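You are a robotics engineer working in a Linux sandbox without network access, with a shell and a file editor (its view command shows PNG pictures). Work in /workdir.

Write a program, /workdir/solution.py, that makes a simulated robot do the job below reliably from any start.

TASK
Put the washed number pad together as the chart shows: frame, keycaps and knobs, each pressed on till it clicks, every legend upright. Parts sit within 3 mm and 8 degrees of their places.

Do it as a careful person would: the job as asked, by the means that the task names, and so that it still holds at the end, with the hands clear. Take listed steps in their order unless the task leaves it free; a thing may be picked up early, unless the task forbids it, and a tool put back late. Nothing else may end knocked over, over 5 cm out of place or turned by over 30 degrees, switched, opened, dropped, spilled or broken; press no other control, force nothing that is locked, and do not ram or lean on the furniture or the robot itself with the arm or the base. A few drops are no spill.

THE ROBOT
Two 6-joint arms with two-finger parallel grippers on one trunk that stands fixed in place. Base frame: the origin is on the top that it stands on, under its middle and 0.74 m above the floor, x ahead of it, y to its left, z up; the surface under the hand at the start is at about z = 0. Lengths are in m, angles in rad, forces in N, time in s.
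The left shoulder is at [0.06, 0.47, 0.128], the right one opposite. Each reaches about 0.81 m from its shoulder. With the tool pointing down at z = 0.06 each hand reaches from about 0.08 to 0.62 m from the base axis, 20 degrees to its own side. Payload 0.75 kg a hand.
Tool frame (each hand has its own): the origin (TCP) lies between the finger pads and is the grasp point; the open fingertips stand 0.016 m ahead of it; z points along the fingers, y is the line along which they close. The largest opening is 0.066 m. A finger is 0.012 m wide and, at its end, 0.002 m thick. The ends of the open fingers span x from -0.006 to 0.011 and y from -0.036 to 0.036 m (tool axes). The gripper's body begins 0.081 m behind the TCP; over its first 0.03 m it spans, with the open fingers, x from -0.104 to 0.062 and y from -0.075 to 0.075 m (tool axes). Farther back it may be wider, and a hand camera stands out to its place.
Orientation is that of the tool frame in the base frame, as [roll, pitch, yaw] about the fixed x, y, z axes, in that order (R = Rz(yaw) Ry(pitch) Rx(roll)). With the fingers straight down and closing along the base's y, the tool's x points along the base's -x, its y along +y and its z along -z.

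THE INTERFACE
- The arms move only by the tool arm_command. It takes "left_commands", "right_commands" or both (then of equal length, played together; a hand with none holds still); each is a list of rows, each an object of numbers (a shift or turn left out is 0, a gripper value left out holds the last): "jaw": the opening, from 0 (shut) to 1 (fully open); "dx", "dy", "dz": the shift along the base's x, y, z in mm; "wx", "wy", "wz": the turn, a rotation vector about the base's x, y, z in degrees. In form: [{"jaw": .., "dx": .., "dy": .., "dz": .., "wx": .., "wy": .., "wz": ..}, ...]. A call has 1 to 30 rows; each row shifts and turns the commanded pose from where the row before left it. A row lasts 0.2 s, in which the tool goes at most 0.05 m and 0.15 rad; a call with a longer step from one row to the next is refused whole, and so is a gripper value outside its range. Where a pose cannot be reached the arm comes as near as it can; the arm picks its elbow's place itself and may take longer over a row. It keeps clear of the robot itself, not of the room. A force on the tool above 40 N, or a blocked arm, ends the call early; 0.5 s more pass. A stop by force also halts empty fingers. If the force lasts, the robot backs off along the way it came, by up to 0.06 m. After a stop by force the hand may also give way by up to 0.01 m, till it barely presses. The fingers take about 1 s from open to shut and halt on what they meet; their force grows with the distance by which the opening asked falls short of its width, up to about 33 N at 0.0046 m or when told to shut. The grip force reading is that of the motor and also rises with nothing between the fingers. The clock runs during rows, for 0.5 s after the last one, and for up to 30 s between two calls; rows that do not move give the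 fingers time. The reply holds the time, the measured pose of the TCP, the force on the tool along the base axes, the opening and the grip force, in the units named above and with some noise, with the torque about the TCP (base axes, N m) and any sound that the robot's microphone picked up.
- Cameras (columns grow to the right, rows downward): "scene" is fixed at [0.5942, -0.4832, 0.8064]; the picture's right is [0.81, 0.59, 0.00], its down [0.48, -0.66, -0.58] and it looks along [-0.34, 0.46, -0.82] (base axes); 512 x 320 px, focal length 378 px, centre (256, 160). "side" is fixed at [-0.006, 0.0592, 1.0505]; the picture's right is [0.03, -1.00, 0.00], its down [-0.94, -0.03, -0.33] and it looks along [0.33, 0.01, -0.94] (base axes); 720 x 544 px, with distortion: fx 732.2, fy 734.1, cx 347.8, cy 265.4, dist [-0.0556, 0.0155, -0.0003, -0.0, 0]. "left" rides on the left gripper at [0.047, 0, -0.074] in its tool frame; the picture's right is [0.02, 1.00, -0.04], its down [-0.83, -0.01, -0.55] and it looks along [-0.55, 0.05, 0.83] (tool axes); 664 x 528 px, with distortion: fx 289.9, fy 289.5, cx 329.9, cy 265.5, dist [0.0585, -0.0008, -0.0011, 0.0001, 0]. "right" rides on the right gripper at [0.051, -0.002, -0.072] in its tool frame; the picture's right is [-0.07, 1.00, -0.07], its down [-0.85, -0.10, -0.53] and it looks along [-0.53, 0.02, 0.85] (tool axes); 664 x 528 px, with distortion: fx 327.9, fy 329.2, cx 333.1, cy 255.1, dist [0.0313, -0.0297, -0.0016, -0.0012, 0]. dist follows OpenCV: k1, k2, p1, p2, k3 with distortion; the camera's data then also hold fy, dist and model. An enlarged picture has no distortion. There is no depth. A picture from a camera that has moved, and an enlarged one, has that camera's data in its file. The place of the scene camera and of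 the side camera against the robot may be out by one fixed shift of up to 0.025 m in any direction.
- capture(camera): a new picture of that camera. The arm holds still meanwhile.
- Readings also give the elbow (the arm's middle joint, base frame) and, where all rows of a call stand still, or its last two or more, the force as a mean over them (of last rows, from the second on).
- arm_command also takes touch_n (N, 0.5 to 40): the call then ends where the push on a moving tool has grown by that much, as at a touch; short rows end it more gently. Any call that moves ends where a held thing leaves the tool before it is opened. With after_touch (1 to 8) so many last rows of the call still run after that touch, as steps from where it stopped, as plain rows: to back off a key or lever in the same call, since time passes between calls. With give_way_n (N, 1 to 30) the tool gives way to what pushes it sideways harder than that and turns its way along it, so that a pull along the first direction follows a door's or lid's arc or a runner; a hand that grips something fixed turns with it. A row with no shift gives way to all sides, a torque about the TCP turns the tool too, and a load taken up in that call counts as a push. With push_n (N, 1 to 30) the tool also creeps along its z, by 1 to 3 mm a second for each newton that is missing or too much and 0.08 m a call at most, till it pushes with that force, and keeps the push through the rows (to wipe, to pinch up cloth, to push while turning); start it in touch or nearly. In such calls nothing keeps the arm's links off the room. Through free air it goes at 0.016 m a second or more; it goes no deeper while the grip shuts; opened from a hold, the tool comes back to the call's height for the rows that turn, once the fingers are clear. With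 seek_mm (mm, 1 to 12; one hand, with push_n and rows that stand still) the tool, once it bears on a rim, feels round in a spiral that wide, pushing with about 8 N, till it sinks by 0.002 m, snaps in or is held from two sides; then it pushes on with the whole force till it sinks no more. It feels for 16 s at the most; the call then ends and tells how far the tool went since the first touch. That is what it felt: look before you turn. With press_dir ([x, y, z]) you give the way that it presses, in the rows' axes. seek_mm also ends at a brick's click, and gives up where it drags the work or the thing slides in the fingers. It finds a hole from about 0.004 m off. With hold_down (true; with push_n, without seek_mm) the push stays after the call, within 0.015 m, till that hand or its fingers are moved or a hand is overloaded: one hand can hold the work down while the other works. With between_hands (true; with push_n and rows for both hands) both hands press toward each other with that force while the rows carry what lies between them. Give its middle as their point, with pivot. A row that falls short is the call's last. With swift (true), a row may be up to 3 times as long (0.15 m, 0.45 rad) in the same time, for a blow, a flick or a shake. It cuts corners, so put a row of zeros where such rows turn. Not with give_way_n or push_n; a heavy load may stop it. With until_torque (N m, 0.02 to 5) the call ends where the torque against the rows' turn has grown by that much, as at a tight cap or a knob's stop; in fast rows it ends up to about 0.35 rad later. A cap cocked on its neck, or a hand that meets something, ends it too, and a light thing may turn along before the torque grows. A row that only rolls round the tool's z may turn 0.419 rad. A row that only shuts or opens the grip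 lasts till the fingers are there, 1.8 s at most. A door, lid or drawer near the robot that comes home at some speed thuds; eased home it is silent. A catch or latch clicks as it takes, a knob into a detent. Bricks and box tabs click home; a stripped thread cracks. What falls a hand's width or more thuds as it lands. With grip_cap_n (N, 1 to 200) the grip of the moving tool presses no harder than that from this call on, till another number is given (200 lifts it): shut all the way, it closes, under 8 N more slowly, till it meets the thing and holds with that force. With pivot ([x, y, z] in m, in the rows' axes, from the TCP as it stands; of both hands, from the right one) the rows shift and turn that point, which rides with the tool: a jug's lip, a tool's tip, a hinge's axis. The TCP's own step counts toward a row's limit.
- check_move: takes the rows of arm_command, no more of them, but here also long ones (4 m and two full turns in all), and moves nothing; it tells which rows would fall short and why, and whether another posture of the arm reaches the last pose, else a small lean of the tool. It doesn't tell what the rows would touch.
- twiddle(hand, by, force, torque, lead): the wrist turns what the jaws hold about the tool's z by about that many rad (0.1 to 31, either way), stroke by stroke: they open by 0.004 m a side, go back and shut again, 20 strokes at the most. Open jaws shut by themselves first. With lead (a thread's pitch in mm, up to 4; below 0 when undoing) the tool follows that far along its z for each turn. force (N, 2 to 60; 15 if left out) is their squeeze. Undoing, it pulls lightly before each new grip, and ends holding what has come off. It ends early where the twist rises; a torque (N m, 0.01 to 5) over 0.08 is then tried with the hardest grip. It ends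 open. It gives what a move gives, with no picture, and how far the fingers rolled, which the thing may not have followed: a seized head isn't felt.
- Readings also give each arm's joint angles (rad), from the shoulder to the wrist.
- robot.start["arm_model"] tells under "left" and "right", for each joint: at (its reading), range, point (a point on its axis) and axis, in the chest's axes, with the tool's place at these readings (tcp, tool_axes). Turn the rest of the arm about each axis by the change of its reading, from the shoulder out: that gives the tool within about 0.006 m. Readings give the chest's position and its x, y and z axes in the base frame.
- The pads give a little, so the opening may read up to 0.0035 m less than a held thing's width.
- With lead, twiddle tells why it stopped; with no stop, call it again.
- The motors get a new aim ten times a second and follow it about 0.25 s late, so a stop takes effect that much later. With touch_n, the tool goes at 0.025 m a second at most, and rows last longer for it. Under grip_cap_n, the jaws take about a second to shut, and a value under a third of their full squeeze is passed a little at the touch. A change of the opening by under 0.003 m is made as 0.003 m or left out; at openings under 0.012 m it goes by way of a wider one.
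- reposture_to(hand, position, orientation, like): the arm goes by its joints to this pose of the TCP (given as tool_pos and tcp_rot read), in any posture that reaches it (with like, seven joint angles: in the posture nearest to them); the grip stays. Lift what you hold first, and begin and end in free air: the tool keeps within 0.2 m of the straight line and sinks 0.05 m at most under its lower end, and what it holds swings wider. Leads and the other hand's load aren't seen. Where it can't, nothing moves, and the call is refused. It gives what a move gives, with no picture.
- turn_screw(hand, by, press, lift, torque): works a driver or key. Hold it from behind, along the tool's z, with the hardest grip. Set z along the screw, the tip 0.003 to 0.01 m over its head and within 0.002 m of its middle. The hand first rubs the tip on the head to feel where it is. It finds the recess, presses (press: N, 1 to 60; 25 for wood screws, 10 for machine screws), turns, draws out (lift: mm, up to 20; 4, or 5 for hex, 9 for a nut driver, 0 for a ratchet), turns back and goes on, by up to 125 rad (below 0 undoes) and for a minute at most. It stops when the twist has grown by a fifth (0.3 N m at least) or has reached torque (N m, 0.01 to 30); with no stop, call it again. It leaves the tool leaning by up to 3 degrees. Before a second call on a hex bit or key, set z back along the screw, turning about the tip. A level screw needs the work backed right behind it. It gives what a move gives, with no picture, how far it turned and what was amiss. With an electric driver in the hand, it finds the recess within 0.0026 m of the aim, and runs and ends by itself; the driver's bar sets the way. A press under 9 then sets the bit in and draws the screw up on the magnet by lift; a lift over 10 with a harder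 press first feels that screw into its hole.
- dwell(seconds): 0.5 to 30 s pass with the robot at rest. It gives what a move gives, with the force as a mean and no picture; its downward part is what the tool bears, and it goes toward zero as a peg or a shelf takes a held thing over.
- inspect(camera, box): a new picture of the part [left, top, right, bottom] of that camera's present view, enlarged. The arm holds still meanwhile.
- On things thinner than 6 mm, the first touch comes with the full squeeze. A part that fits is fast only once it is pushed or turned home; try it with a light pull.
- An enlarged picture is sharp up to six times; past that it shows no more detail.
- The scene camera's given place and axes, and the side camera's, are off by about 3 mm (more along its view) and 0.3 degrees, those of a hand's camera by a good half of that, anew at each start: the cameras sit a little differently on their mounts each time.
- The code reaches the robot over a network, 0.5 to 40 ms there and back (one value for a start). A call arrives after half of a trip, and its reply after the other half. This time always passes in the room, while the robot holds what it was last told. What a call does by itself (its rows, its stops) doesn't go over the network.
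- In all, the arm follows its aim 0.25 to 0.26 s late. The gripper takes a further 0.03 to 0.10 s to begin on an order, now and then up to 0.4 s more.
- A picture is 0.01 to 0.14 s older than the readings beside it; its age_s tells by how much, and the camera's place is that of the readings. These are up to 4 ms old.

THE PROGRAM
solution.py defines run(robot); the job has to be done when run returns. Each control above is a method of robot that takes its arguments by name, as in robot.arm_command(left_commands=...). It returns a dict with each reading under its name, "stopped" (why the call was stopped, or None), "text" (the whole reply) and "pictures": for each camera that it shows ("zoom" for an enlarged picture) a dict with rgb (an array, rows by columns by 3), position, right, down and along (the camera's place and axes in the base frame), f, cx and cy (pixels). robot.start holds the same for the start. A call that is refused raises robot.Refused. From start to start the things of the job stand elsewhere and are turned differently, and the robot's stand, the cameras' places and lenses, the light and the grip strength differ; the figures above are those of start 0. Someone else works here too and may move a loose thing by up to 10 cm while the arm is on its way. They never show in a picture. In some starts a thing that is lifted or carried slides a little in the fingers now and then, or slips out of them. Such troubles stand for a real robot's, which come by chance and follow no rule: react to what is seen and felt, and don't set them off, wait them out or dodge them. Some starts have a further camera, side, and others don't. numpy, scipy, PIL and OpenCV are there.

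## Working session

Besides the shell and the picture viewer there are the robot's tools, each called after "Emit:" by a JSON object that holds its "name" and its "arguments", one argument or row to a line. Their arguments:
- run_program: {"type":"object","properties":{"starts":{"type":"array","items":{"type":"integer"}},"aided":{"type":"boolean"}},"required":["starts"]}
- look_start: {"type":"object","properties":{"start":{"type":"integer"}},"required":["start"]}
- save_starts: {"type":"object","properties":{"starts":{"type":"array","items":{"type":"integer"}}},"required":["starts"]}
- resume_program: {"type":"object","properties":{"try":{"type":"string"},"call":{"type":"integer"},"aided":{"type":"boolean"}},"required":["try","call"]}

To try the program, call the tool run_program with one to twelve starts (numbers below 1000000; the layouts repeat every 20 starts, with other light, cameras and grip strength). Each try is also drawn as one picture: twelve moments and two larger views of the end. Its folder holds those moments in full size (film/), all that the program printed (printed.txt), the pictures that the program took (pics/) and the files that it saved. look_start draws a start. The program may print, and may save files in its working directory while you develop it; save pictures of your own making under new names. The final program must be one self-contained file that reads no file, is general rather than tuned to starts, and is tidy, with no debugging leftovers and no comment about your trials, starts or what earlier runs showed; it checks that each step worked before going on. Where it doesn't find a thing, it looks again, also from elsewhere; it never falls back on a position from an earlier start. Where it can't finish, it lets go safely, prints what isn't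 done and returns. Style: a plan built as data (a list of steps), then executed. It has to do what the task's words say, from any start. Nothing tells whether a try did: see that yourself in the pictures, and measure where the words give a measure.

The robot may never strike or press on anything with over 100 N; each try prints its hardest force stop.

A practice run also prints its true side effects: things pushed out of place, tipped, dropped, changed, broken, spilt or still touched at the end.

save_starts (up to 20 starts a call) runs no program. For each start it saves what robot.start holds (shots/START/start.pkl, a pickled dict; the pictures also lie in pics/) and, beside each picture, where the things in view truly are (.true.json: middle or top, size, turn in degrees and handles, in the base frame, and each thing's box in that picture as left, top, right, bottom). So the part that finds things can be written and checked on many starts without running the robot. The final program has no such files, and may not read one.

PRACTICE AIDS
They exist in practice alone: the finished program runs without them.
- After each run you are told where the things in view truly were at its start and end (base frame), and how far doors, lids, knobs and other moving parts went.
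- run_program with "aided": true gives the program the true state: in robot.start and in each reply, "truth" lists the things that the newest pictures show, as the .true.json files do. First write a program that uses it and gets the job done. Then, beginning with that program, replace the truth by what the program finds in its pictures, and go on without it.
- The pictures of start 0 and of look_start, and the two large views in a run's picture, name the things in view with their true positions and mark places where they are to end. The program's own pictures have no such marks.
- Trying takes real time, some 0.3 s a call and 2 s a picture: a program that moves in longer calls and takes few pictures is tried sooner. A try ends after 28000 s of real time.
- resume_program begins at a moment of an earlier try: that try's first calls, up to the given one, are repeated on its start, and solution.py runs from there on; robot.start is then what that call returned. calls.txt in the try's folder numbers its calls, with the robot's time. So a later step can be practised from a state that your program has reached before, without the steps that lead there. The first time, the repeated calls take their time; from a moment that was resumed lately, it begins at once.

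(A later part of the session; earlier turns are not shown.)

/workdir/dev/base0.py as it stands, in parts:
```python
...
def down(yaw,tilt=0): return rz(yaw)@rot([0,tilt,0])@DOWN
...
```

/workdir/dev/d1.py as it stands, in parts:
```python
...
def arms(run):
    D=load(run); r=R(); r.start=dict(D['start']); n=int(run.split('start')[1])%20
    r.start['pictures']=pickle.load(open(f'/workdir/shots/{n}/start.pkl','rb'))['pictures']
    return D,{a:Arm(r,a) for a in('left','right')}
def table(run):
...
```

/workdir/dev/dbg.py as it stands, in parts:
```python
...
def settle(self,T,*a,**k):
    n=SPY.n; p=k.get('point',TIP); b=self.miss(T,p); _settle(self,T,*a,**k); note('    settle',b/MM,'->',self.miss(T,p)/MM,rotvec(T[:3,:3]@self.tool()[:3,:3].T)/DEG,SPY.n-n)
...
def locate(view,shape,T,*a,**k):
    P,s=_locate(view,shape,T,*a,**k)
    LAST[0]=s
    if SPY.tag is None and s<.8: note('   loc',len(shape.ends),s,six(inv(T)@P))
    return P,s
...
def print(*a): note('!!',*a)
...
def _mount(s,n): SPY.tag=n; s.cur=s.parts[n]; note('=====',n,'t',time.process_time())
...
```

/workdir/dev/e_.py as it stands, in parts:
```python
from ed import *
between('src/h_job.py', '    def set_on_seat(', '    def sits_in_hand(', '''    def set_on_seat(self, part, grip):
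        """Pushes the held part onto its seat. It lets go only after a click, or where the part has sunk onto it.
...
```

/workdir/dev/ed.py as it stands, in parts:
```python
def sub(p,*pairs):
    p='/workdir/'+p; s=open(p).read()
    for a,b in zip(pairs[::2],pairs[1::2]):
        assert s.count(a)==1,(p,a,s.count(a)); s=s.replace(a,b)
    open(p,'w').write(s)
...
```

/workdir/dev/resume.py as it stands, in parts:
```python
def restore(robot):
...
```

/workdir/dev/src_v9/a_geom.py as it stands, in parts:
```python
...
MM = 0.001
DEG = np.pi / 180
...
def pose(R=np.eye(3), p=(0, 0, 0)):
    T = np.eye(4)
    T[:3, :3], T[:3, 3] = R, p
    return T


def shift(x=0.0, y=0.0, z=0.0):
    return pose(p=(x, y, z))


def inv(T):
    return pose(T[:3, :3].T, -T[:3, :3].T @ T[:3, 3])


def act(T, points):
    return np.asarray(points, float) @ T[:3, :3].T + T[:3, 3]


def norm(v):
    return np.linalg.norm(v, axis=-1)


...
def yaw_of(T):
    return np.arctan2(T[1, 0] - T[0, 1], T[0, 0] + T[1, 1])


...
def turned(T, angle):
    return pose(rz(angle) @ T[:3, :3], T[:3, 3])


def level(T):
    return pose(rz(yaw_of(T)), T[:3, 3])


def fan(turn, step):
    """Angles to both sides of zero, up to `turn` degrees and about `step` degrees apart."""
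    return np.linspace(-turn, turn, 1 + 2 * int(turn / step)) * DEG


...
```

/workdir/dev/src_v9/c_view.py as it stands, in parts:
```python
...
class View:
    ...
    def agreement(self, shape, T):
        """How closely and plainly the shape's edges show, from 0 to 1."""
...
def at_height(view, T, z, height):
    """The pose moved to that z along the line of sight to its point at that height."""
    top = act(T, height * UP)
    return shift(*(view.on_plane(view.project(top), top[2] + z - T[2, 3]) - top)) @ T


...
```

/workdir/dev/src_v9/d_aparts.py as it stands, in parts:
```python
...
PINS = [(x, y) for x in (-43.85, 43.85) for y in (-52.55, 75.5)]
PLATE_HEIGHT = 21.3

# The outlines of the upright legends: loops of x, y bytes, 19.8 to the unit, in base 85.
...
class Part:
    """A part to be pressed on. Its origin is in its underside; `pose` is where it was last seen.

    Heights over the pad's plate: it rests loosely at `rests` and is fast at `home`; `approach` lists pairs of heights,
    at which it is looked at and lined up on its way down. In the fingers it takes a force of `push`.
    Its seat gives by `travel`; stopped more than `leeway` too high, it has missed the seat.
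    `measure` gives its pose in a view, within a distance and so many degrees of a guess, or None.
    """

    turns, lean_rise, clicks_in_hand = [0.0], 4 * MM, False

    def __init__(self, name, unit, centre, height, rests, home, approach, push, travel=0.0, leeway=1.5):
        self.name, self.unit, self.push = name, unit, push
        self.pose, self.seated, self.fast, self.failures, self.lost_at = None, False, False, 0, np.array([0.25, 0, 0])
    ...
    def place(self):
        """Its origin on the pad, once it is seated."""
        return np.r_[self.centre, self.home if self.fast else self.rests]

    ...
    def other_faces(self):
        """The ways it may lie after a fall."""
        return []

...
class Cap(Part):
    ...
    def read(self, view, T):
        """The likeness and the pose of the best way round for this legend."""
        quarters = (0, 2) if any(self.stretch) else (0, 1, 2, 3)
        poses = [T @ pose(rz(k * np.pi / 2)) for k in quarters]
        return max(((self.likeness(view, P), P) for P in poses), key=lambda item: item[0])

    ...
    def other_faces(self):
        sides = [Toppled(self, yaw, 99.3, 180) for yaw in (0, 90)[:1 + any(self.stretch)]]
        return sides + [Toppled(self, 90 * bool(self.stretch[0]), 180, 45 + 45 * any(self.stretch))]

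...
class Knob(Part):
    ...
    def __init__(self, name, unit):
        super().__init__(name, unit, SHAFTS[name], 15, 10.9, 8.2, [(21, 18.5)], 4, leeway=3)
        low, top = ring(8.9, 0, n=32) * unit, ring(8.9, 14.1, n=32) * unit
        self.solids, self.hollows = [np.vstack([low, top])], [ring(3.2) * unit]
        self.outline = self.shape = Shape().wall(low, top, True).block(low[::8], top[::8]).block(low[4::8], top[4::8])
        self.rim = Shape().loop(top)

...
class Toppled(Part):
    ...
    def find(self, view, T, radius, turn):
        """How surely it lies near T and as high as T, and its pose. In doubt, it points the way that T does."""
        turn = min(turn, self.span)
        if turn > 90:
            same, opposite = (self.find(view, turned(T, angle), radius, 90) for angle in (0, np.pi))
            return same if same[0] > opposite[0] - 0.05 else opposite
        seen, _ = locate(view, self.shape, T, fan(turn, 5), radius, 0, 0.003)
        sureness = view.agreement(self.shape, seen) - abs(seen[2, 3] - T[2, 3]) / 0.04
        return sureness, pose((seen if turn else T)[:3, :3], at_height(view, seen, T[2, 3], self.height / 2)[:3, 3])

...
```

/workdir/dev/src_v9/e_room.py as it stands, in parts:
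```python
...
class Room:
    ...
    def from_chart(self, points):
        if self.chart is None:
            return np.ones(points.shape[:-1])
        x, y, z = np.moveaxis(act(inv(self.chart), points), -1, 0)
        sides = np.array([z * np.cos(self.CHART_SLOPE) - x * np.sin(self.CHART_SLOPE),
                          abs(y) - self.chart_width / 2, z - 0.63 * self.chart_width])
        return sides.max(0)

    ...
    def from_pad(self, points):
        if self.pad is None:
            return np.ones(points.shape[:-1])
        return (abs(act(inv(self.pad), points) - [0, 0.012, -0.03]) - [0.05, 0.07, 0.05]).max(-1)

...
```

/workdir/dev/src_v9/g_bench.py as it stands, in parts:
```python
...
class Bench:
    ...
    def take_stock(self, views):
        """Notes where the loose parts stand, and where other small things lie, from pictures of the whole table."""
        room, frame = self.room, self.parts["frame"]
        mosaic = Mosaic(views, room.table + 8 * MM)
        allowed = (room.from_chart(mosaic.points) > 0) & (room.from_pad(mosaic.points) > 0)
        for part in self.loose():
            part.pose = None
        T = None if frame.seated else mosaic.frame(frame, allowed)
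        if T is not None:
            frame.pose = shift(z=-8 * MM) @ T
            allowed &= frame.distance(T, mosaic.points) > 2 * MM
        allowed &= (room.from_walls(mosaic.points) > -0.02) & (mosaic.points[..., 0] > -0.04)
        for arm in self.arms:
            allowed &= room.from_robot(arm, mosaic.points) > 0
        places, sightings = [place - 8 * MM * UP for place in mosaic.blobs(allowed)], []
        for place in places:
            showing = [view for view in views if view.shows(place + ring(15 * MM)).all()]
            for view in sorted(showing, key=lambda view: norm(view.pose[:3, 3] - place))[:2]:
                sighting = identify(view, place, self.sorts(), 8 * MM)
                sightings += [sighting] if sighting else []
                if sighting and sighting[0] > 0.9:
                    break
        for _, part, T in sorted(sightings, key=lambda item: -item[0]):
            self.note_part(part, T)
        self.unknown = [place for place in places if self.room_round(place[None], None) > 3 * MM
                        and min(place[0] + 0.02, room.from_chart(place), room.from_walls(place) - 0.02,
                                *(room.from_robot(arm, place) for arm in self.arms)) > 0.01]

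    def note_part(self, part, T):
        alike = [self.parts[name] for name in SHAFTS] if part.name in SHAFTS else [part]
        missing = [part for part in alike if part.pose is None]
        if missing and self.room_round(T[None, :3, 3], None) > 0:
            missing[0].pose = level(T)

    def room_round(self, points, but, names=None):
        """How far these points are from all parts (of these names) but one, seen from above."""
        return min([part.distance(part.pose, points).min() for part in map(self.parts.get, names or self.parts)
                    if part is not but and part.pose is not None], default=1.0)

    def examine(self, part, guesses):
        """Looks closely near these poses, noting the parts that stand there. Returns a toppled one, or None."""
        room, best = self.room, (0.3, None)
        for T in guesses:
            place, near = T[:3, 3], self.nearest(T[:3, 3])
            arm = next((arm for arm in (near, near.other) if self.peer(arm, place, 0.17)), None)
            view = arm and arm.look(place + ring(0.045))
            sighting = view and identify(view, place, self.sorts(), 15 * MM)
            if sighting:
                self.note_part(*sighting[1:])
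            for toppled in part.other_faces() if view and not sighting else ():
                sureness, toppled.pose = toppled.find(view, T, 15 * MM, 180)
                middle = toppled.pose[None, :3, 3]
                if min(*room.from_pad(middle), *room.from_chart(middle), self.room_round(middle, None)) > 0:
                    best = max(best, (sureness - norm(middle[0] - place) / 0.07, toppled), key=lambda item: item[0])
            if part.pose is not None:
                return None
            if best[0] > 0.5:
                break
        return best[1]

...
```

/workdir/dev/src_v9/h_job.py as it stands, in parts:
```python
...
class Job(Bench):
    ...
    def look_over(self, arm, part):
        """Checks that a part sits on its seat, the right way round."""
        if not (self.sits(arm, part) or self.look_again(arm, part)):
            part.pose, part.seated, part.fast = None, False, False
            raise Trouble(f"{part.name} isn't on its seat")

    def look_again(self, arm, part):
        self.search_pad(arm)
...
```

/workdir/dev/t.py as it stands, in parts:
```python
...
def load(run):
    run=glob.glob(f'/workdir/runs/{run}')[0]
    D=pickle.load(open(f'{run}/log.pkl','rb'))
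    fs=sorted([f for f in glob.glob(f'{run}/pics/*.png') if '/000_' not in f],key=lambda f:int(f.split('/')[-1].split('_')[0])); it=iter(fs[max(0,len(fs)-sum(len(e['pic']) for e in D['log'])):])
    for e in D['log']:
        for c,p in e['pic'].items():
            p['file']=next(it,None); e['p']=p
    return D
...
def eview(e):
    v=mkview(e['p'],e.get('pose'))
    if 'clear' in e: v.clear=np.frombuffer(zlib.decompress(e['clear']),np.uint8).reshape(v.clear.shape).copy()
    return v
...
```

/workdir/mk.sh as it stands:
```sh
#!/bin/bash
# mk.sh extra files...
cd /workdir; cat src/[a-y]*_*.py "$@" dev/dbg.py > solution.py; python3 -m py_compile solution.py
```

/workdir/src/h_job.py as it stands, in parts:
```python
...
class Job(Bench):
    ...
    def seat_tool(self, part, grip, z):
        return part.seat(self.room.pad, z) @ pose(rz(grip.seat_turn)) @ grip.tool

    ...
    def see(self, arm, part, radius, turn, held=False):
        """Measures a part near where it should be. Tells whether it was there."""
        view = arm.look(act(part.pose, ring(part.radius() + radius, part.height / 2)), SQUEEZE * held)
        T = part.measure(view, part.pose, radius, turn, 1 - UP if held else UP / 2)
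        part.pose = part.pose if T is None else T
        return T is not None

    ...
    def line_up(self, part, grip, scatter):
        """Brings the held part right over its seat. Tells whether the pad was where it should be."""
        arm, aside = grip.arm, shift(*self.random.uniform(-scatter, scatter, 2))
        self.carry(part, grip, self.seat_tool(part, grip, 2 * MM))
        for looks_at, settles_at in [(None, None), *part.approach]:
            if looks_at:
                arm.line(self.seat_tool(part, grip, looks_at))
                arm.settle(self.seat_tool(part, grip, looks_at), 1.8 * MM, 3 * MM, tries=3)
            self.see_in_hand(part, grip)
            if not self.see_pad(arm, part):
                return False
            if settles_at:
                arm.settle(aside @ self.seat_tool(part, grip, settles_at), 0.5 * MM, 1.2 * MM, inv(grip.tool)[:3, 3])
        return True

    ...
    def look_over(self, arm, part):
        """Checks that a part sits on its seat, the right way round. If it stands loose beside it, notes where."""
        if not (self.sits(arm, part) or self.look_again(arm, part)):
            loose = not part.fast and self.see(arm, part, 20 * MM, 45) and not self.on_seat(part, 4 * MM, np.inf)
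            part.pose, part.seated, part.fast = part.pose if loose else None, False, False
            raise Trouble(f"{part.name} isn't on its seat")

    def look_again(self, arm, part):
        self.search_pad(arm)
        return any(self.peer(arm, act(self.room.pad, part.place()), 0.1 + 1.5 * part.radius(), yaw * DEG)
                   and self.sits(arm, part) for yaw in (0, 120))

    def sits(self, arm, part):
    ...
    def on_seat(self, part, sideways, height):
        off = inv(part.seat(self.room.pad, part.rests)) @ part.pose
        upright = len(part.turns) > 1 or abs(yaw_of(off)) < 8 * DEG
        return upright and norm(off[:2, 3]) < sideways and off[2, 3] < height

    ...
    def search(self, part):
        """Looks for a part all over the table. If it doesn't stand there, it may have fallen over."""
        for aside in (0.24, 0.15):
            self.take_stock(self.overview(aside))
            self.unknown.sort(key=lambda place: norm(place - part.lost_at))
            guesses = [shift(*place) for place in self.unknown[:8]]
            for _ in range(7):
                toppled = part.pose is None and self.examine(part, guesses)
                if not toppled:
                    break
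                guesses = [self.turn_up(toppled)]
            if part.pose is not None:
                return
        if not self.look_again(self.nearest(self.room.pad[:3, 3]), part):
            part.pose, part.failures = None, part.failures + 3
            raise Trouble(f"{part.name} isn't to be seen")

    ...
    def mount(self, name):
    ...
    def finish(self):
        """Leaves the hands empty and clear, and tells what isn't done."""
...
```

```bash
cd /workdir/dev; cat > /tmp/e.py <<'E'
from ed import *
sub('src/h_job.py','''        """Checks that a part sits on its seat, the right way round. If it stands loose beside it, notes where."""
        if not (self.sits(arm, part) or self.look_again(arm, part)):
            loose = not part.fast and self.see(arm, part, 20 * MM, 45) and not self.on_seat(part, 4 * MM, np.inf)
            part.pose, part.seated, part.fast = part.pose if loose else None, False, False
''','''        """Checks that a part sits on its seat, the right way round."""
        if not (self.sits(arm, part) or self.look_again(arm, part)):
            if not part.fast:
                part.lost_at = act(self.room.pad, np.r_[part.centre, FRAME_TOP * self.unit])
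            part.pose, part.seated, part.fast = None, False, False
''','''        for looks_at, settles_at in [(None, None), *part.approach]:''','''        for looks_at, *settles_at in [[None], *part.approach]:''',
'''            if settles_at:
                arm.settle(aside @ self.seat_tool(part, grip, settles_at), 0.5 * MM, 1.2 * MM, inv(grip.tool)[:3, 3])
''','''            for z in settles_at:
                arm.settle(aside @ self.seat_tool(part, grip, z), 0.5 * MM, 1.2 * MM, inv(grip.tool)[:3, 3])
''','''        """Looks for a part all over the table. If it doesn't stand there, it may have fallen over."""
''','''        """Looks for a part all over the table, and on the pad if it was lost there. It may have fallen over."""
''','''            self.unknown.sort(key=lambda place: norm(place - part.lost_at))
            guesses = [shift(*place) for place in self.unknown[:8]]
''','''            places = self.unknown + ([part.lost_at] if self.room.from_pad(part.lost_at) < 0 else [])
            guesses = [shift(*place) for place in sorted(places, key=lambda place: norm(place - part.lost_at))[:8]]
''')
sub('src/d_aparts.py','''PLATE_HEIGHT = 21.3
''','''PLATE_HEIGHT, FRAME_TOP = 21.3, 8.05
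''','''it rests loosely at `rests` and is fast at `home`; `approach` lists pairs of heights,
    at which it is looked at and lined up on its way down. In the fingers it takes a force of `push`.
''','''it rests loosely at `rests` and is fast at `home`. Each stage of its `approach` has a
    height to look at it, then those to line it up at. In the fingers it takes a force of `push`.
''','[(21, 18.5)], 4','[(21, 18, 15)], 4')
sub('src/g_bench.py','''        if missing and self.room_round(T[None, :3, 3], None) > 0:
            missing[0].pose = level(T)
''','''        if missing and self.vacant(T[:3, 3]):
            missing[0].pose = level(T)

    def vacant(self, place):
        """Whether no known part is at this place. The frame on the pad doesn't count, as things may lie on it."""
        frame = self.parts["frame"]
        return self.room_round(place[None], frame if frame.seated else None) > 0
''','''                middle = toppled.pose[None, :3, 3]
                if min(*room.from_pad(middle), *room.from_chart(middle), self.room_round(middle, None)) > 0:
                    best = max(best, (sureness - norm(middle[0] - place) / 0.07, toppled), key=lambda item: item[0])
''','''                middle = toppled.pose[:3, 3]
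                same_ground = (room.from_pad(middle) > 0) == (room.from_pad(place) > 0)
                if same_ground and room.from_chart(middle) > 0 and self.vacant(middle):
                    best = max(best, (sureness - norm(middle - place) / 0.07, toppled), key=lambda item: item[0])
''')
E
PYTHONPATH=. python3 /tmp/e.py; cd ..; cat > dev/x42.py <<'E'
def run(robot):
    J=restore(robot); p=J.parts['right knob']; _mount(J,'right knob')
    try: J.look_over(J.arms[0],p)
    except Trouble as e: print(e)
    J.mount('right knob'); J.finish()
E
bash mk.sh dev/state_034_start64_1363.py dev/resume.py dev/x42.py; grep -n "find\|examine\|stock" runs/034_start64/notes.txt | head -30 | cut -c1-170
```

```text
4:[164] stock missing [] s 0.93 unknown [273.9 -21.4] [40.0 604.4] [146.0 601.3] [474.0 582.0]
725:[1252] stock missing [] s 0.93 unknown [270.3 -10.0] [-6.4 -525.0] [30.4 601.2] [49.4 606.6] [133.0 600.1]
784:[1442] stock missing ['right knob'] s 0.93 unknown [269.5 -15.5] [18.8 -556.7] [32.2 600.7] [42.0 615.0] [140.0 603.0]
785:[1445]     find 0.46 [-13.0 -4.9 -0.0 0.0 -0.0 15.9] h 16.64
786:[1445]     find 0.00 [-12.5 -5.1 0.0 0.0 0.0 0.0] h 13.18
787:[1451]     find 0.19 [-1.5 0.8 0.0 0.0 -0.0 86.8] h 16.64
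788:[1451]     find 0.02 [10.8 -4.7 0.0 0.0 0.0 0.0] h 13.18
789:[1455]     find 0.22 [-16.8 6.9 -0.0 -0.0 0.0 47.0] h 16.64
790:[1455]     find 0.05 [-18.4 3.8 0.0 0.0 0.0 0.0] h 13.18
791:[1459]     find 0.12 [-17.2 6.4 0.0 -0.0 0.0 42.4] h 16.64
792:[1459]     find -0.00 [-11.1 -11.3 0.0 0.0 0.0 0.0] h 13.18
793:[1459] examine None False
794:[1525] stock missing ['right knob'] s 0.93 unknown [269.9 -17.6] [344.5 590.5] [453.4 586.4] [112.3 371.2] [126.7 590.2] [243.4 590.6] [588.7 612.8]
795:[1529]     find 0.08 [-13.7 0.6 0.0 0.0 -0.0 32.7] h 16.64
796:[1529]     find -0.02 [-12.8 -2.5 -0.0 0.0 0.0 0.0] h 13.18
797:[1535]     find 0.30 [7.8 3.2 0.0 -0.0 -0.1 -46.4] h 16.64
798:[1535]     find -0.02 [8.2 1.8 -0.0 0.0 0.0 0.0] h 13.18
799:[1539]     find 0.02 [-7.8 2.3 -0.0 -0.0 0.0 91.1] h 16.64
800:[1539]     find -0.07 [-8.7 3.8 -0.0 0.0 0.0 0.0] h 13.18
801:[1542]     find 0.01 [-5.7 -3.6 -0.0 0.0 -0.0 86.9] h 16.64
802:[1542]     find -0.01 [-6.2 -2.1 0.0 0.0 0.0 0.0] h 13.18
803:[1546]     find -0.08 [4.7 6.3 -0.0 0.0 -0.0 84.4] h 16.64
804:[1546]     find 0.03 [5.5 7.9 0.0 0.0 0.0 0.0] h 13.18
805:[1550]     find 0.29 [9.6 -6.9 -0.0 0.1 -0.1 85.7] h 16.64
806:[1550]     find 0.06 [22.2 -5.0 0.0 0.0 0.0 0.0] h 13.18
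807:[1553]     find 0.35 [-4.4 -11.9 -0.0 0.1 0.1 -78.4] h 16.64
808:[1553]     find -0.05 [-0.7 -13.2 0.0 0.0 0.0 0.0] h 13.18
809:[1553] examine None False
817:[1634] stock missing ['right knob'] s 0.93 unknown [270.5 -13.5] [19.0 -554.2] [32.0 602.1] [44.3 615.2] [82.6 371.2] [131.6 598.4] [274.5 -37.4] [456.0 582.0]
818:[1637]     find 0.50 [-13.5 -7.1 0.0 0.0 -0.0 15.4] h 16.64
```

Emit:
{"name": "resume_program", "arguments": {
  "try": "034_start64",
  "call": 1363
}}

```text
start 64: the program ran to its end; ended at 1910 s after 535 calls; force stops 2, the hardest at 40 N; side effects: none; picture: runs/038_start64/film.png
truly, at the start (base frame, m): number pad middle [0.198, -0.027, 0.014], turned 105.0 degrees; top frame middle [0.289, 0.126, 0.0], turned -79.0 degrees; num lock keycap middle [0.152, -0.139, 0.002], turned -42.0 degrees; divide keycap middle [0.369, 0.022, 0.002], turned -162.0 degrees; times keycap middle [0.213, 0.346, 0.002], turned 71.0 degrees; minus keycap middle [0.239, 0.295, 0.002], turned -11.0 degrees; seven keycap middle [0.204, -0.318, 0.002], turned -177.0 degrees; eight keycap middle [0.223, -0.263, 0.002], turned -175.0 degrees; nine keycap middle [0.367, -0.111, 0.002], turned -131.0 degrees; plus keycap middle [0.206, -0.405, 0.002], turned 90.0 degrees; four keycap middle [0.303, -0.109, 0.002], turned 173.0 degrees; five keycap middle [0.386, -0.311, 0.002], turned -9.0 degrees; six keycap middle [0.334, -0.129, 0.002], turned 85.0 degrees; one keycap middle [0.094, -0.248, 0.002], turned -166.0 degrees; two keycap middle [0.178, 0.23, 0.002], turned 43.0 degrees; three keycap middle [0.319, 0.038, 0.002], turned 89.0 degrees
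truly, at the end (base frame, m): number pad middle [0.196, -0.029, 0.014], turned 107.0 degrees; top frame middle [0.196, -0.029, 0.02], turned 107.0 degrees; num lock keycap middle [0.181, -0.061, 0.028], turned -73.0 degrees; divide keycap middle [0.176, -0.044, 0.028], turned -73.0 degrees; times keycap middle [0.171, -0.028, 0.028], turned -73.0 degrees; minus keycap middle [0.166, -0.011, 0.028], turned -73.0 degrees; seven keycap middle [0.198, -0.056, 0.028], turned -73.0 degrees; eight keycap middle [0.193, -0.039, 0.028], turned -74.0 degrees; nine keycap middle [0.187, -0.023, 0.028], turned -73.0 degrees; plus keycap middle [0.191, -0.003, 0.028], turned -73.0 degrees; four keycap middle [0.214, -0.051, 0.028], turned -73.0 degrees; five keycap middle [0.209, -0.034, 0.028], turned -73.0 degrees; six keycap middle [0.204, -0.018, 0.028], turned -73.0 degrees; one keycap middle [0.231, -0.046, 0.028], turned -73.0 degrees; two keycap middle [0.226, -0.029, 0.028], turned -73.0 degrees; three keycap middle [0.221, -0.012, 0.028], turned -74.0 degrees
not fast []
```

```bash
cd /workdir; grep -v "settle\| pad True\| loc " runs/038_start64/notes.txt | cut -c1-150 | head -90
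```

```text
[1] ===== right knob t 1.09
[3]    see False [0.0 0.0 0.0 0.0 0.0 0.0] share 0.31
[12]    see True [-5.4 -7.1 -0.0 0.0 0.0 0.0] share 0.35
[12]   on_seat False [-5.7 -7.6 10.9 0.0 0.0 0.0]
[17]    see True [-7.0 -3.0 0.0 0.0 0.0 0.0] share 0.31
[17]   on_seat False [-7.4 -3.2 10.9 0.0 0.0 0.0]
[17] !! right knob isn't on its seat
[17] ===== right knob t 12.80
[80] stock missing ['right knob'] s 0.93 unknown [269.2 -15.2] [-6.5 -523.2] [32.8 600.6] [50.0 606.0] [95.1 371.5]
[84]     find 0.28 [9.2 -5.6 0.0 0.0 -0.0 64.8] h 16.64
[84]     find 0.30 [8.8 -5.2 0.0 0.0 0.0 0.0] h 13.18
[88]     find 0.46 [-12.3 -5.4 0.0 0.0 -0.0 15.8] h 16.64
[88]     find 0.07 [-11.5 -5.3 -0.0 0.0 0.0 0.0] h 13.18
[94]     find 0.08 [5.3 7.6 0.0 -0.0 0.0 87.7] h 16.64
[94]     find 0.04 [11.0 2.6 0.0 0.0 0.0 0.0] h 13.18
[103]     find 0.24 [-16.5 7.1 0.0 0.0 -0.0 47.6] h 16.64
[103]     find 0.11 [-18.0 4.2 0.0 0.0 0.0 0.0] h 13.18
[107]     find 0.23 [-17.4 7.4 0.0 -0.0 0.0 42.5] h 16.64
[107]     find -0.00 [-14.2 -1.8 -0.0 0.0 0.0 0.0] h 13.18
[107] examine None False
[173] stock missing ['right knob'] s 0.93 unknown [270.0 -19.4] [348.6 591.6] [452.7 588.7] [116.0 372.1] [116.4 -354.9] [124.9 576.6] [143.9 -590.0] 
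[177]     find 0.26 [8.8 -5.9 0.0 -0.0 0.0 59.1] h 16.64
[177]     find 0.37 [8.0 -4.9 0.0 0.0 0.0 0.0] h 13.18
[183]     find 0.13 [3.8 -13.5 -0.0 -0.0 -0.0 -73.0] h 16.64
[183]     find 0.14 [-8.4 -19.0 0.0 0.0 0.0 0.0] h 13.18
[188]     find 0.51 [-14.1 3.0 0.0 -0.0 -0.0 16.0] h 16.64
[188]     find 0.06 [-13.3 4.0 -0.0 0.0 0.0 0.0] h 13.18
[192]     find 0.26 [3.6 0.2 -0.0 0.0 -0.1 88.8] h 16.64
[192]     find 0.15 [-18.8 -3.5 0.0 0.0 0.0 0.0] h 13.18
[199]     find 0.21 [4.5 0.9 0.0 0.0 -0.0 88.0] h 16.64
[199]     find 0.07 [6.0 2.5 -0.0 0.0 0.0 0.0] h 13.18
[206]     find 0.14 [17.7 1.7 -0.0 0.0 0.0 -77.7] h 16.64
[206]     find 0.01 [-12.8 2.2 0.0 0.0 0.0 0.0] h 13.18
[213]     find 0.17 [8.5 7.7 0.0 0.0 -0.0 88.3] h 16.64
[213]     find -0.06 [-10.7 8.6 0.0 0.0 0.0 0.0] h 13.18
[217]     find 0.19 [-9.9 4.3 0.0 0.0 -0.0 86.5] h 16.64
[217]     find -0.05 [-12.5 0.3 -0.0 0.0 0.0 0.0] h 13.18
[217] examine None False
[227]    see True [-6.3 -3.7 0.0 0.0 0.0 0.0] share 0.33
[227]   on_seat False [-6.7 -3.9 11.0 0.0 0.0 0.0]
[232]    see True [-5.2 -6.7 0.1 0.0 0.0 0.0] share 0.34
[232]   on_seat False [-5.6 -7.1 11.0 0.0 0.0 0.0]
[232] !! right knob isn't to be seen
[298] stock missing ['right knob'] s 0.93 unknown [269.7 -14.6] [30.3 601.4] [20.0 -560.3] [51.0 607.0] [457.5 582.6]
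[302]     find 0.27 [9.5 -5.4 -0.0 -0.0 0.0 64.1] h 16.64
[302]     find 0.29 [8.7 -5.0 0.0 0.0 0.0 0.0] h 13.18
[306]     find 0.20 [-13.2 -2.6 0.0 0.0 -0.0 33.8] h 16.64
[306]     find 0.01 [-12.7 -5.5 -0.0 0.0 0.0 0.0] h 13.18
[312]     find 0.27 [-20.0 4.9 -0.0 -0.0 0.0 54.5] h 16.64
[312]     find 0.14 [-15.2 3.4 -0.0 0.0 0.0 0.0] h 13.18
[316]     find 0.07 [-20.6 10.8 -0.0 -0.0 0.0 42.6] h 16.64
[316]     find 0.05 [-12.4 -3.9 0.0 0.0 0.0 0.0] h 13.18
[320]     find 0.64 [5.3 -1.7 0.0 0.0 -0.1 85.6] h 16.64
[320]     find 0.14 [17.0 0.6 0.0 0.0 0.0 0.0] h 13.18
[320] examine 16.64 False
[320] take left -0.71 1.80
[323]     find 0.06 [16.3 -9.3 -0.0 -0.0 -0.0 -11.5] h 16.64
[323]    see False [0.0 0.0 0.0 0.0 0.0 0.0] share 0.19
[326]     find 0.40 [15.2 7.2 -0.0 -0.0 0.0 -0.2] h 16.64
[326]    see True [15.2 7.2 -0.0 -0.0 0.0 -0.2] share 0.62
[326] !! right knob isn't where it was
[388] stock missing ['right knob'] s 0.93 unknown [270.0 -14.9] [-9.8 49.5] [-6.5 -523.9] [24.6 602.2] [49.4 606.6] [86.4 371.5]
[392]     find 0.57 [7.8 -4.6 0.0 -0.0 -0.0 -35.1] h 16.64
[392]     find 0.25 [8.7 -5.0 0.0 0.0 0.0 0.0] h 13.18
[396]     find 0.48 [-13.4 -5.9 -0.0 0.0 -0.0 15.7] h 16.64
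[396]     find 0.02 [-13.7 -2.2 0.0 0.0 0.0 0.0] h 13.18
[402]     find 0.04 [-1.7 4.8 0.0 -0.0 -0.0 -29.9] h 16.64
[402]     find 0.05 [0.9 2.9 -0.0 0.0 0.0 0.0] h 13.18
[406]     find 0.06 [13.3 -2.1 0.0 0.0 0.0 -31.8] h 16.64
[406]     find 0.05 [13.9 -6.0 -0.0 0.0 0.0 0.0] h 13.18
[415]     find 0.21 [-17.7 4.1 0.0 0.0 -0.0 53.5] h 16.64
[415]     find 0.03 [-13.9 3.3 0.0 0.0 0.0 0.0] h 13.18
[419]     find 0.30 [-18.4 7.2 -0.0 -0.0 0.0 41.6] h 16.64
[419]     find 0.03 [-15.1 -2.4 0.0 0.0 0.0 0.0] h 13.18
[419] examine 16.64 False
[419] take right -0.57 6.40
[426]     find 0.46 [1.5 -1.1 -0.0 -0.0 0.0 1.5] h 16.64
[426]    see True [1.5 -1.1 -0.0 -0.0 0.0 1.5] share 0.70
[442]     gap 0.00 15.50
[443]     find 0.64 [0.1 3.5 0.0 0.0 -0.1 1.9] h 16.64
[443]    see True [0.1 3.5 0.0 0.0 -0.1 1.9] share 0.72
[443]    held [-2.5 0.3 5.9] roll 0.32
[456]     bear 2 [3.3 -0.5 -0.4] F [5.4 0.3 6.1]
[457]     pressed [3.9 -1.1 0.1] F [-6.6 0.3 -1.7] drift [0.1 -0.1 -0.2 -0.3 0.1 0.5]
[458]     gap 19.00 18.60
[462]     find 0.21 [-6.9 -2.3 0.0 -0.0 0.0 -0.1] h 16.64
[462]    see True [-6.9 -2.3 0.0 -0.0 0.0 -0.1] share 0.31
[466] examine None True
[467] choose right at [163.4 -138.9 -5.3] pt [0.0 0.0 4.7] lean 0 cost 0.00 2.27 None
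[471]    see True [-0.7 -1.0 0.8 0.0 0.0 0.0] share 0.66
```

```bash
cd /workdir/dev; python3 show.py 038_start64 3 600 84 177 392 88 320 326; grep -c "force" ../runs/038_start64/notes.txt; sed -n '/^def hunt/,$p' ../src/c_view.py; sed -n '/def agreement/,/^$/p' ../src/c_view.py
```

```text
0
def hunt(view, shape, poses, radius, grain=0.45 * MM):
    """Slides the outline of each pose over the picture. Returns (score, shift in pixels, pose), best first."""
    depth = act(inv(view.pose), act(poses[0], shape.ends.mean((0, 1))))[2]
    k = min(1.0, depth / view.f / grain)
    small = cv2.GaussianBlur(cv2.resize(view.tone, None, fx=k, fy=k, interpolation=cv2.INTER_AREA), (0, 0), 0.8)
    r = int(radius * view.f * k / depth) + 1
    gx, gy = (np.pad(cv2.Sobel(small, -1, *d, ksize=1), ((r + 2,) * 2, (r + 2,) * 2, (0, 0))) for d in ((1, 0), (0, 1)))
    found = []
    for T in poses:
        px = (view.project(act(T, view.pieces(shape, T, 22 / k))) + 0.5) * k - 0.5
        score, total = np.zeros((2 * r + 1, 2 * r + 1), np.float32), 1e-6
        for a, b in px:
            length = float(norm(b - a))
            spots = np.round(np.linspace(a, b, int(length / 4) + 2)).astype(int) + 2
            sx, sy = (sum(g[y:y + 2 * r + 1, x:x + 2 * r + 1] for x, y in spots) for g in (gx, gy))
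            tx, ty = (float(t) / len(spots) for t in unit(b - a))
            power = cv2.transform((sx * ty - sy * tx) ** 2, np.ones((1, 3))) ** 0.5
            score += length * power / (power + 0.35)
            total += length
        _, best, _, at = cv2.minMaxLoc(score)
        found.append((best / total, (np.array(at) - r) / k, T))
    return sorted(found, key=lambda item: -item[0])


def slid(view, T, pixels, height=0.0):
    """The pose moved level so that its point at that height shifts by so many pixels."""
    point = act(T, [0, 0, height])
    return shift(*(view.on_plane(view.project(point) + pixels, point[2]) - point)) @ T


def farther(view, T, factor, height):
    return shift(*(factor - 1) * (act(T, height * UP) - view.pose[:3, 3])) @ T


def at_height(view, T, z, height):
    """The pose moved to that z along the line of sight to its point at that height."""
    top = act(T, height * UP)
    return shift(*(view.on_plane(view.project(top), top[2] + z - T[2, 3]) - top)) @ T


def locate(view, shape, T, yaws, radius, depth_doubt=0.0, tilt_doubt=0.01):
    """Finds a shape within `radius` of T, turned by one of `yaws`. Returns its pose and the share of edges found."""
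    middle, size = shape.ends.mean((0, 1))[2], norm(shape.ends).max()
    depths = 1 + 0.04 * np.arange(-round(depth_doubt / 0.04), round(depth_doubt / 0.04) + 1)
    grain = np.clip(radius / 30, 0.45 * MM, max(size / 70, 0.6 * MM))
    rough = hunt(view, shape, [farther(view, turned(T, a), d, middle) for a in yaws for d in depths], radius, grain)
    results = []
    for _, pixels, T in rough[:3]:
        T = slid(view, T, pixels, middle)
        near = [farther(view, turned(T, a * DEG), d, middle) for a in (-2, 0, 2) for d in (0.96, 0.98, 1, 1.02, 1.04)]
        _, pixels, T = hunt(view, shape, near, 3 * grain, 0.6 * grain)[0]
        reach = int(np.clip((0.4 * MM + size / 80) * view.f / norm(T[:3, 3] - view.pose[:3, 3]), 2, 9))
        reaches = [max(2, reach // n) for n in (1, 2, 3)]
        results.append(fit([view], shape, slid(view, T, pixels, middle), doubts(tilt_doubt), reaches))
        if results[-1][1] > 0.8:
            break
    return max(results, key=lambda result: result[1])


    def agreement(self, shape, T):
        """How closely and plainly the shape's edges show, from 0 to 1."""
        px = self.project(act(T, self.pieces(shape, T, 18)))
        if not len(px):
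            return 0.0
        at, _, strength = self.edges_near(px, 3)
        return np.average(np.exp(-norm(px.mean(1) - at) ** 2 / 2) * strength ** 2 / (strength ** 2 + 0.1),
                          weights=norm(px[:, 1] - px[:, 0]))
```

View /workdir/v/m.png

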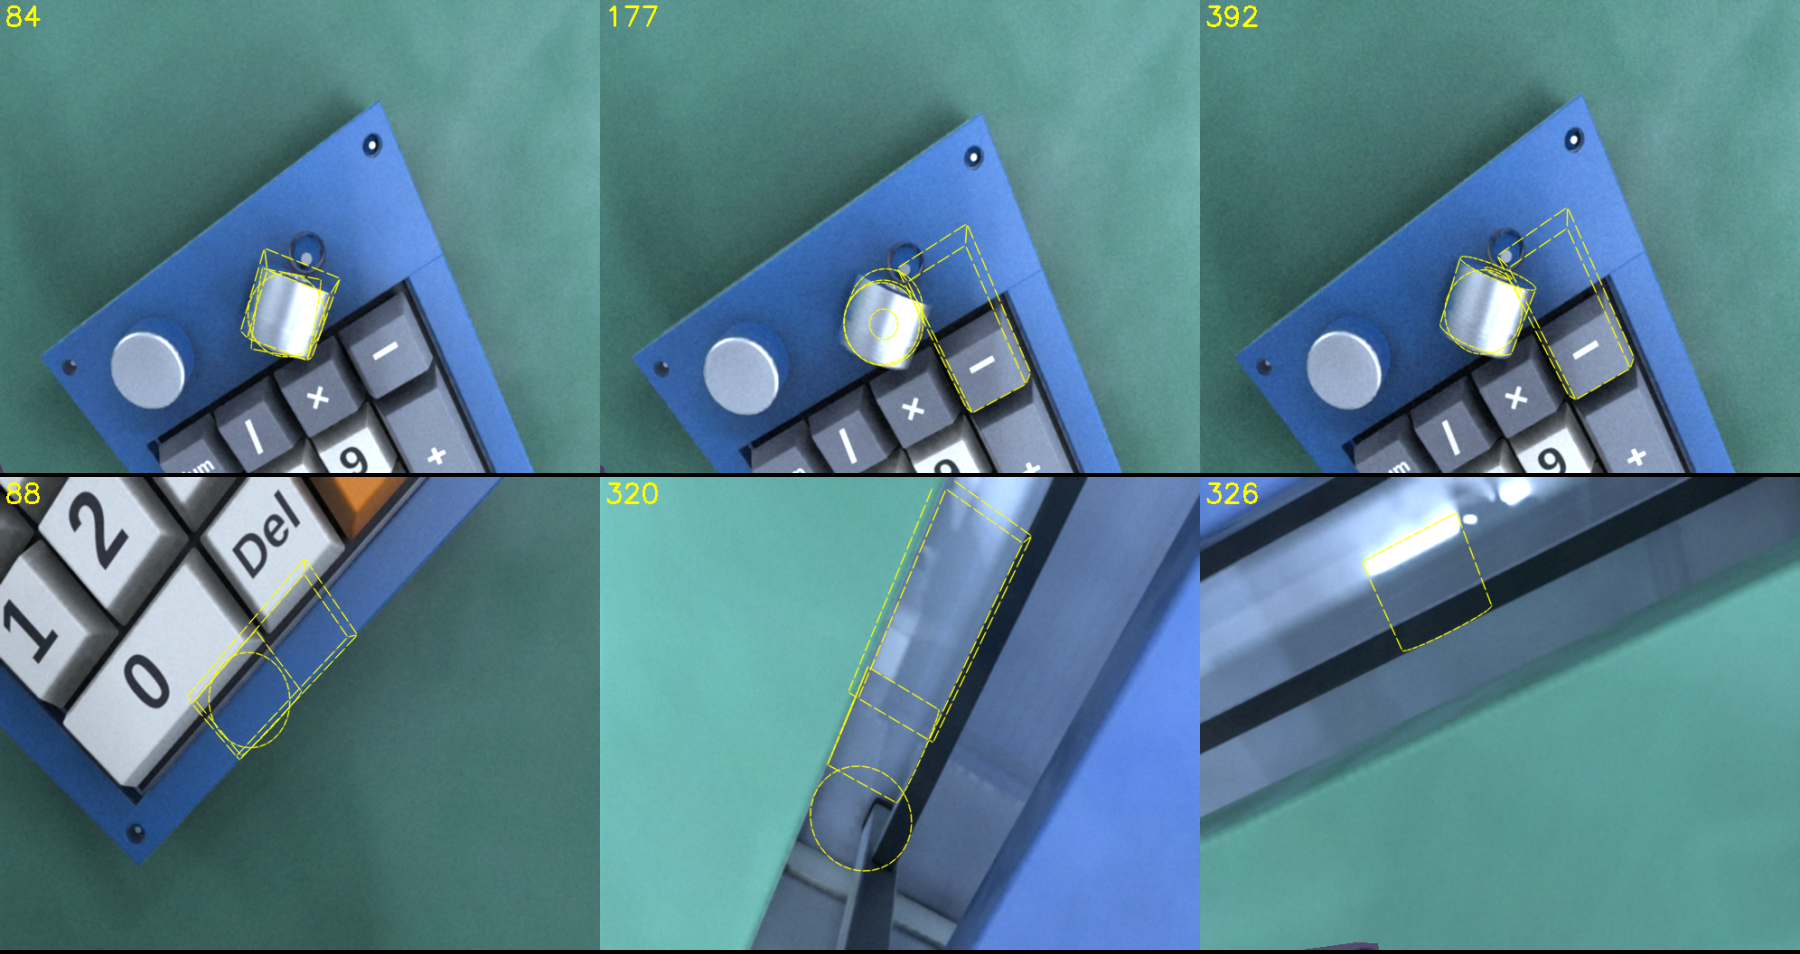

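```bash
cd /workdir/dev; cat > /tmp/e.py <<'E'
from ed import *
sub('src/d_aparts.py','''        if turn > 90:
            same, opposite = (self.find(view, turned(T, angle), radius, 90) for angle in (0, np.pi))
            return same if same[0] > opposite[0] - 0.05 else opposite
''','''        if turn > 45:
            finds = [self.find(view, turned(T, angle * DEG), radius, 20) for angle in range(-turn, turn, 45)]
            return max(finds, key=lambda find: find[0] + 0.05 * (abs(yaw_of(inv(T) @ find[1])) < 90 * DEG))
''')
sub('src/g_bench.py','''        self.unknown = [place for place in places if self.room_round(place[None], None) > 3 * MM
''','''        self.unknown = [place for place in places if abs(place[1]) < 0.55 and self.room_round(place, None) > 3 * MM
''','self.room_round(place[None], frame if','self.room_round(place, frame if')
E
PYTHONPATH=. python3 /tmp/e.py; cat > /tmp/a.py <<'E'
import sys; sys.path.insert(0,'/workdir/dev')
from t import *
from multiprocessing import Pool
def old(self, view, T, radius, turn):
    turn = min(turn, self.span)
    if turn > 90:
        same, opposite = (old(self,view, turned(T, angle), radius, 90) for angle in (0, np.pi))
        return same if same[0] > opposite[0] - 0.05 else opposite
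    seen, _ = locate(view, self.shape, T, fan(turn, 5), radius, 0, 0.003)
    sureness = view.agreement(self.shape, seen) - abs(seen[2, 3] - T[2, 3]) / 0.04
    return sureness, pose((seen if turn else T)[:3, :3], at_height(view, seen, T[2, 3], self.height / 2)[:3, 3])
def job(run):
    cv2.setNumThreads(1); out=[]
    try: D=load(run)
    except Exception: return out
    for e in [e for e in D['log'] if 'what' in e and 'place' in e and e['pose'][2,3]-e['place'][2]>.135][:(30 if run.startswith('038') else 3)]:
        v=eview(e); p=(Knob if 'knob' in e['what'] else Cap)(e['what'],e['unit']); T=shift(*e['place'])
        t=time.time(); a=max(((*old(f,v,T,.015,180),i) for i,f in enumerate(p.other_faces())),key=lambda x:x[0]); t1=time.time()
        b=max(((*f.find(v,T,.015,180),i) for i,f in enumerate(p.other_faces())),key=lambda x:x[0])
        if max(a[0],b[0])>.33: out.append('%s %d %s %s old %.2f f%d %4.0f new %.2f f%d %4.0f  %.1fs %.1fs'%(run,e['n'],e['what'],(e['place'][:2]/MM).round(),a[0],a[2],yaw_of(a[1])/DEG,b[0],b[2],yaw_of(b[1])/DEG,t1-t,time.time()-t1))
    return out
runs=[f.split('/')[-2] for f in sorted(glob.glob('/workdir/runs/*/notes.txt')) if ' find ' in open(f).read()]
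with Pool(6) as P:
    for o in P.map(job,runs):
        for l in o: print(l)
E
timeout 560 python3 /tmp/a.py
```

```text
027_start37 4 left knob [ 359. -450.] old 0.47 f1    0 new 0.47 f1    0  1.0s 2.9s
027_start37 31 left knob [ 340. -280.] old 0.10 f0  -38 new 0.45 f0   61  1.2s 2.9s
027_start37 55 + [ 362. -165.] old 0.35 f1  166 new 0.35 f1  166  3.9s 12.3s
028_start37 4 left knob [ 359. -450.] old 0.47 f1    0 new 0.47 f1    0  1.3s 2.9s
028_start37 25 left knob [ 340. -280.] old 0.48 f0   61 new 0.48 f0   61  1.4s 3.1s
028_start37 46 right knob [ 252. -214.] old 0.36 f1    0 new 0.36 f1    0  1.2s 2.8s
029_start37 4 left knob [ 359. -450.] old 0.46 f1    0 new 0.46 f1    0  1.3s 2.8s
029_start37 31 left knob [ 340. -280.] old 0.10 f0  -21 new 0.35 f0   60  1.3s 2.8s
030_start41 969 Del [ 82. 587.] old 0.49 f0   90 new 0.49 f0   90  1.8s 4.6s
032_start54 778 8 [ 12. 196.] old 0.43 f0   26 new 0.42 f0   27  1.9s 4.3s
032_start54 782 8 [111. 369.] old 0.35 f0  -45 new 0.38 f0  -45  2.0s 4.6s
032_start54 786 8 [ 49. 370.] old 0.12 f0  -90 new 0.43 f0  -90  2.0s 5.0s
033_start39 956 3 [267.  30.] old 0.41 f0 -158 new 0.43 f0 -158  2.1s 4.6s
033_start41 1049 0 [357. 157.] old 0.80 f2  -58 new 0.80 f2  -58  3.6s 10.9s
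033_start41 1074 0 [400. 120.] old 0.83 f2   60 new 0.83 f2   60  2.6s 5.5s
033_start41 1104 0 [400. 120.] old 0.69 f1   57 new 0.68 f1   57  1.0s 3.0s
033_start54 757 8 [ 27. 205.] old 0.59 f0  111 new 0.59 f0  111  2.1s 4.8s
034_start64 1445 right knob [270. -16.] old 0.46 f0   16 new 0.45 f0   15  1.4s 3.0s
038_start64 84 right knob [143. -22.] old 0.30 f1    0 new 0.35 f0  -40  1.5s 3.1s
038_start64 88 right knob [269. -15.] old 0.46 f0   16 new 0.48 f0   16  1.0s 2.5s
038_start64 177 right knob [143. -22.] old 0.37 f1    0 new 0.53 f0  -37  0.4s 1.0s
038_start64 183 right knob [197.  25.] old 0.14 f1    0 new 0.40 f0   16  0.4s 1.0s
038_start64 188 right knob [270. -19.] old 0.51 f0   16 new 0.54 f0   16  0.4s 0.9s
038_start64 302 right knob [143. -22.] old 0.29 f1    0 new 0.62 f0  -35  0.4s 1.0s
038_start64 306 right knob [270. -15.] old 0.20 f0   34 new 0.46 f0   16  0.4s 0.9s
038_start64 320 right knob [458. 583.] old 0.64 f0   86 new 0.56 f0  -94  0.4s 1.0s
038_start64 326 right knob [463. 581.] old 0.41 f0   86 new 0.41 f0  -95  0.3s 0.8s
038_start64 392 right knob [143. -22.] old 0.57 f0  -35 new 0.52 f0  -35  0.4s 1.0s
038_start64 396 right knob [270. -15.] old 0.48 f0   16 new 0.47 f0   16  0.4s 0.9s
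```

```bash
cd /workdir; bash mk.sh; cat src/[a-y]*_*.py | awk 'length>120' | head; cat dev/q.sh
```

```text
for r in ../runs/$1_*; do echo "== $r"; grep -n '!!\|pop\|left the tool\|thud\|stock missing \[.[^ ]\|Error' $r/notes.txt | cut -c1-110; done; python3 s9.py "$1*"
```

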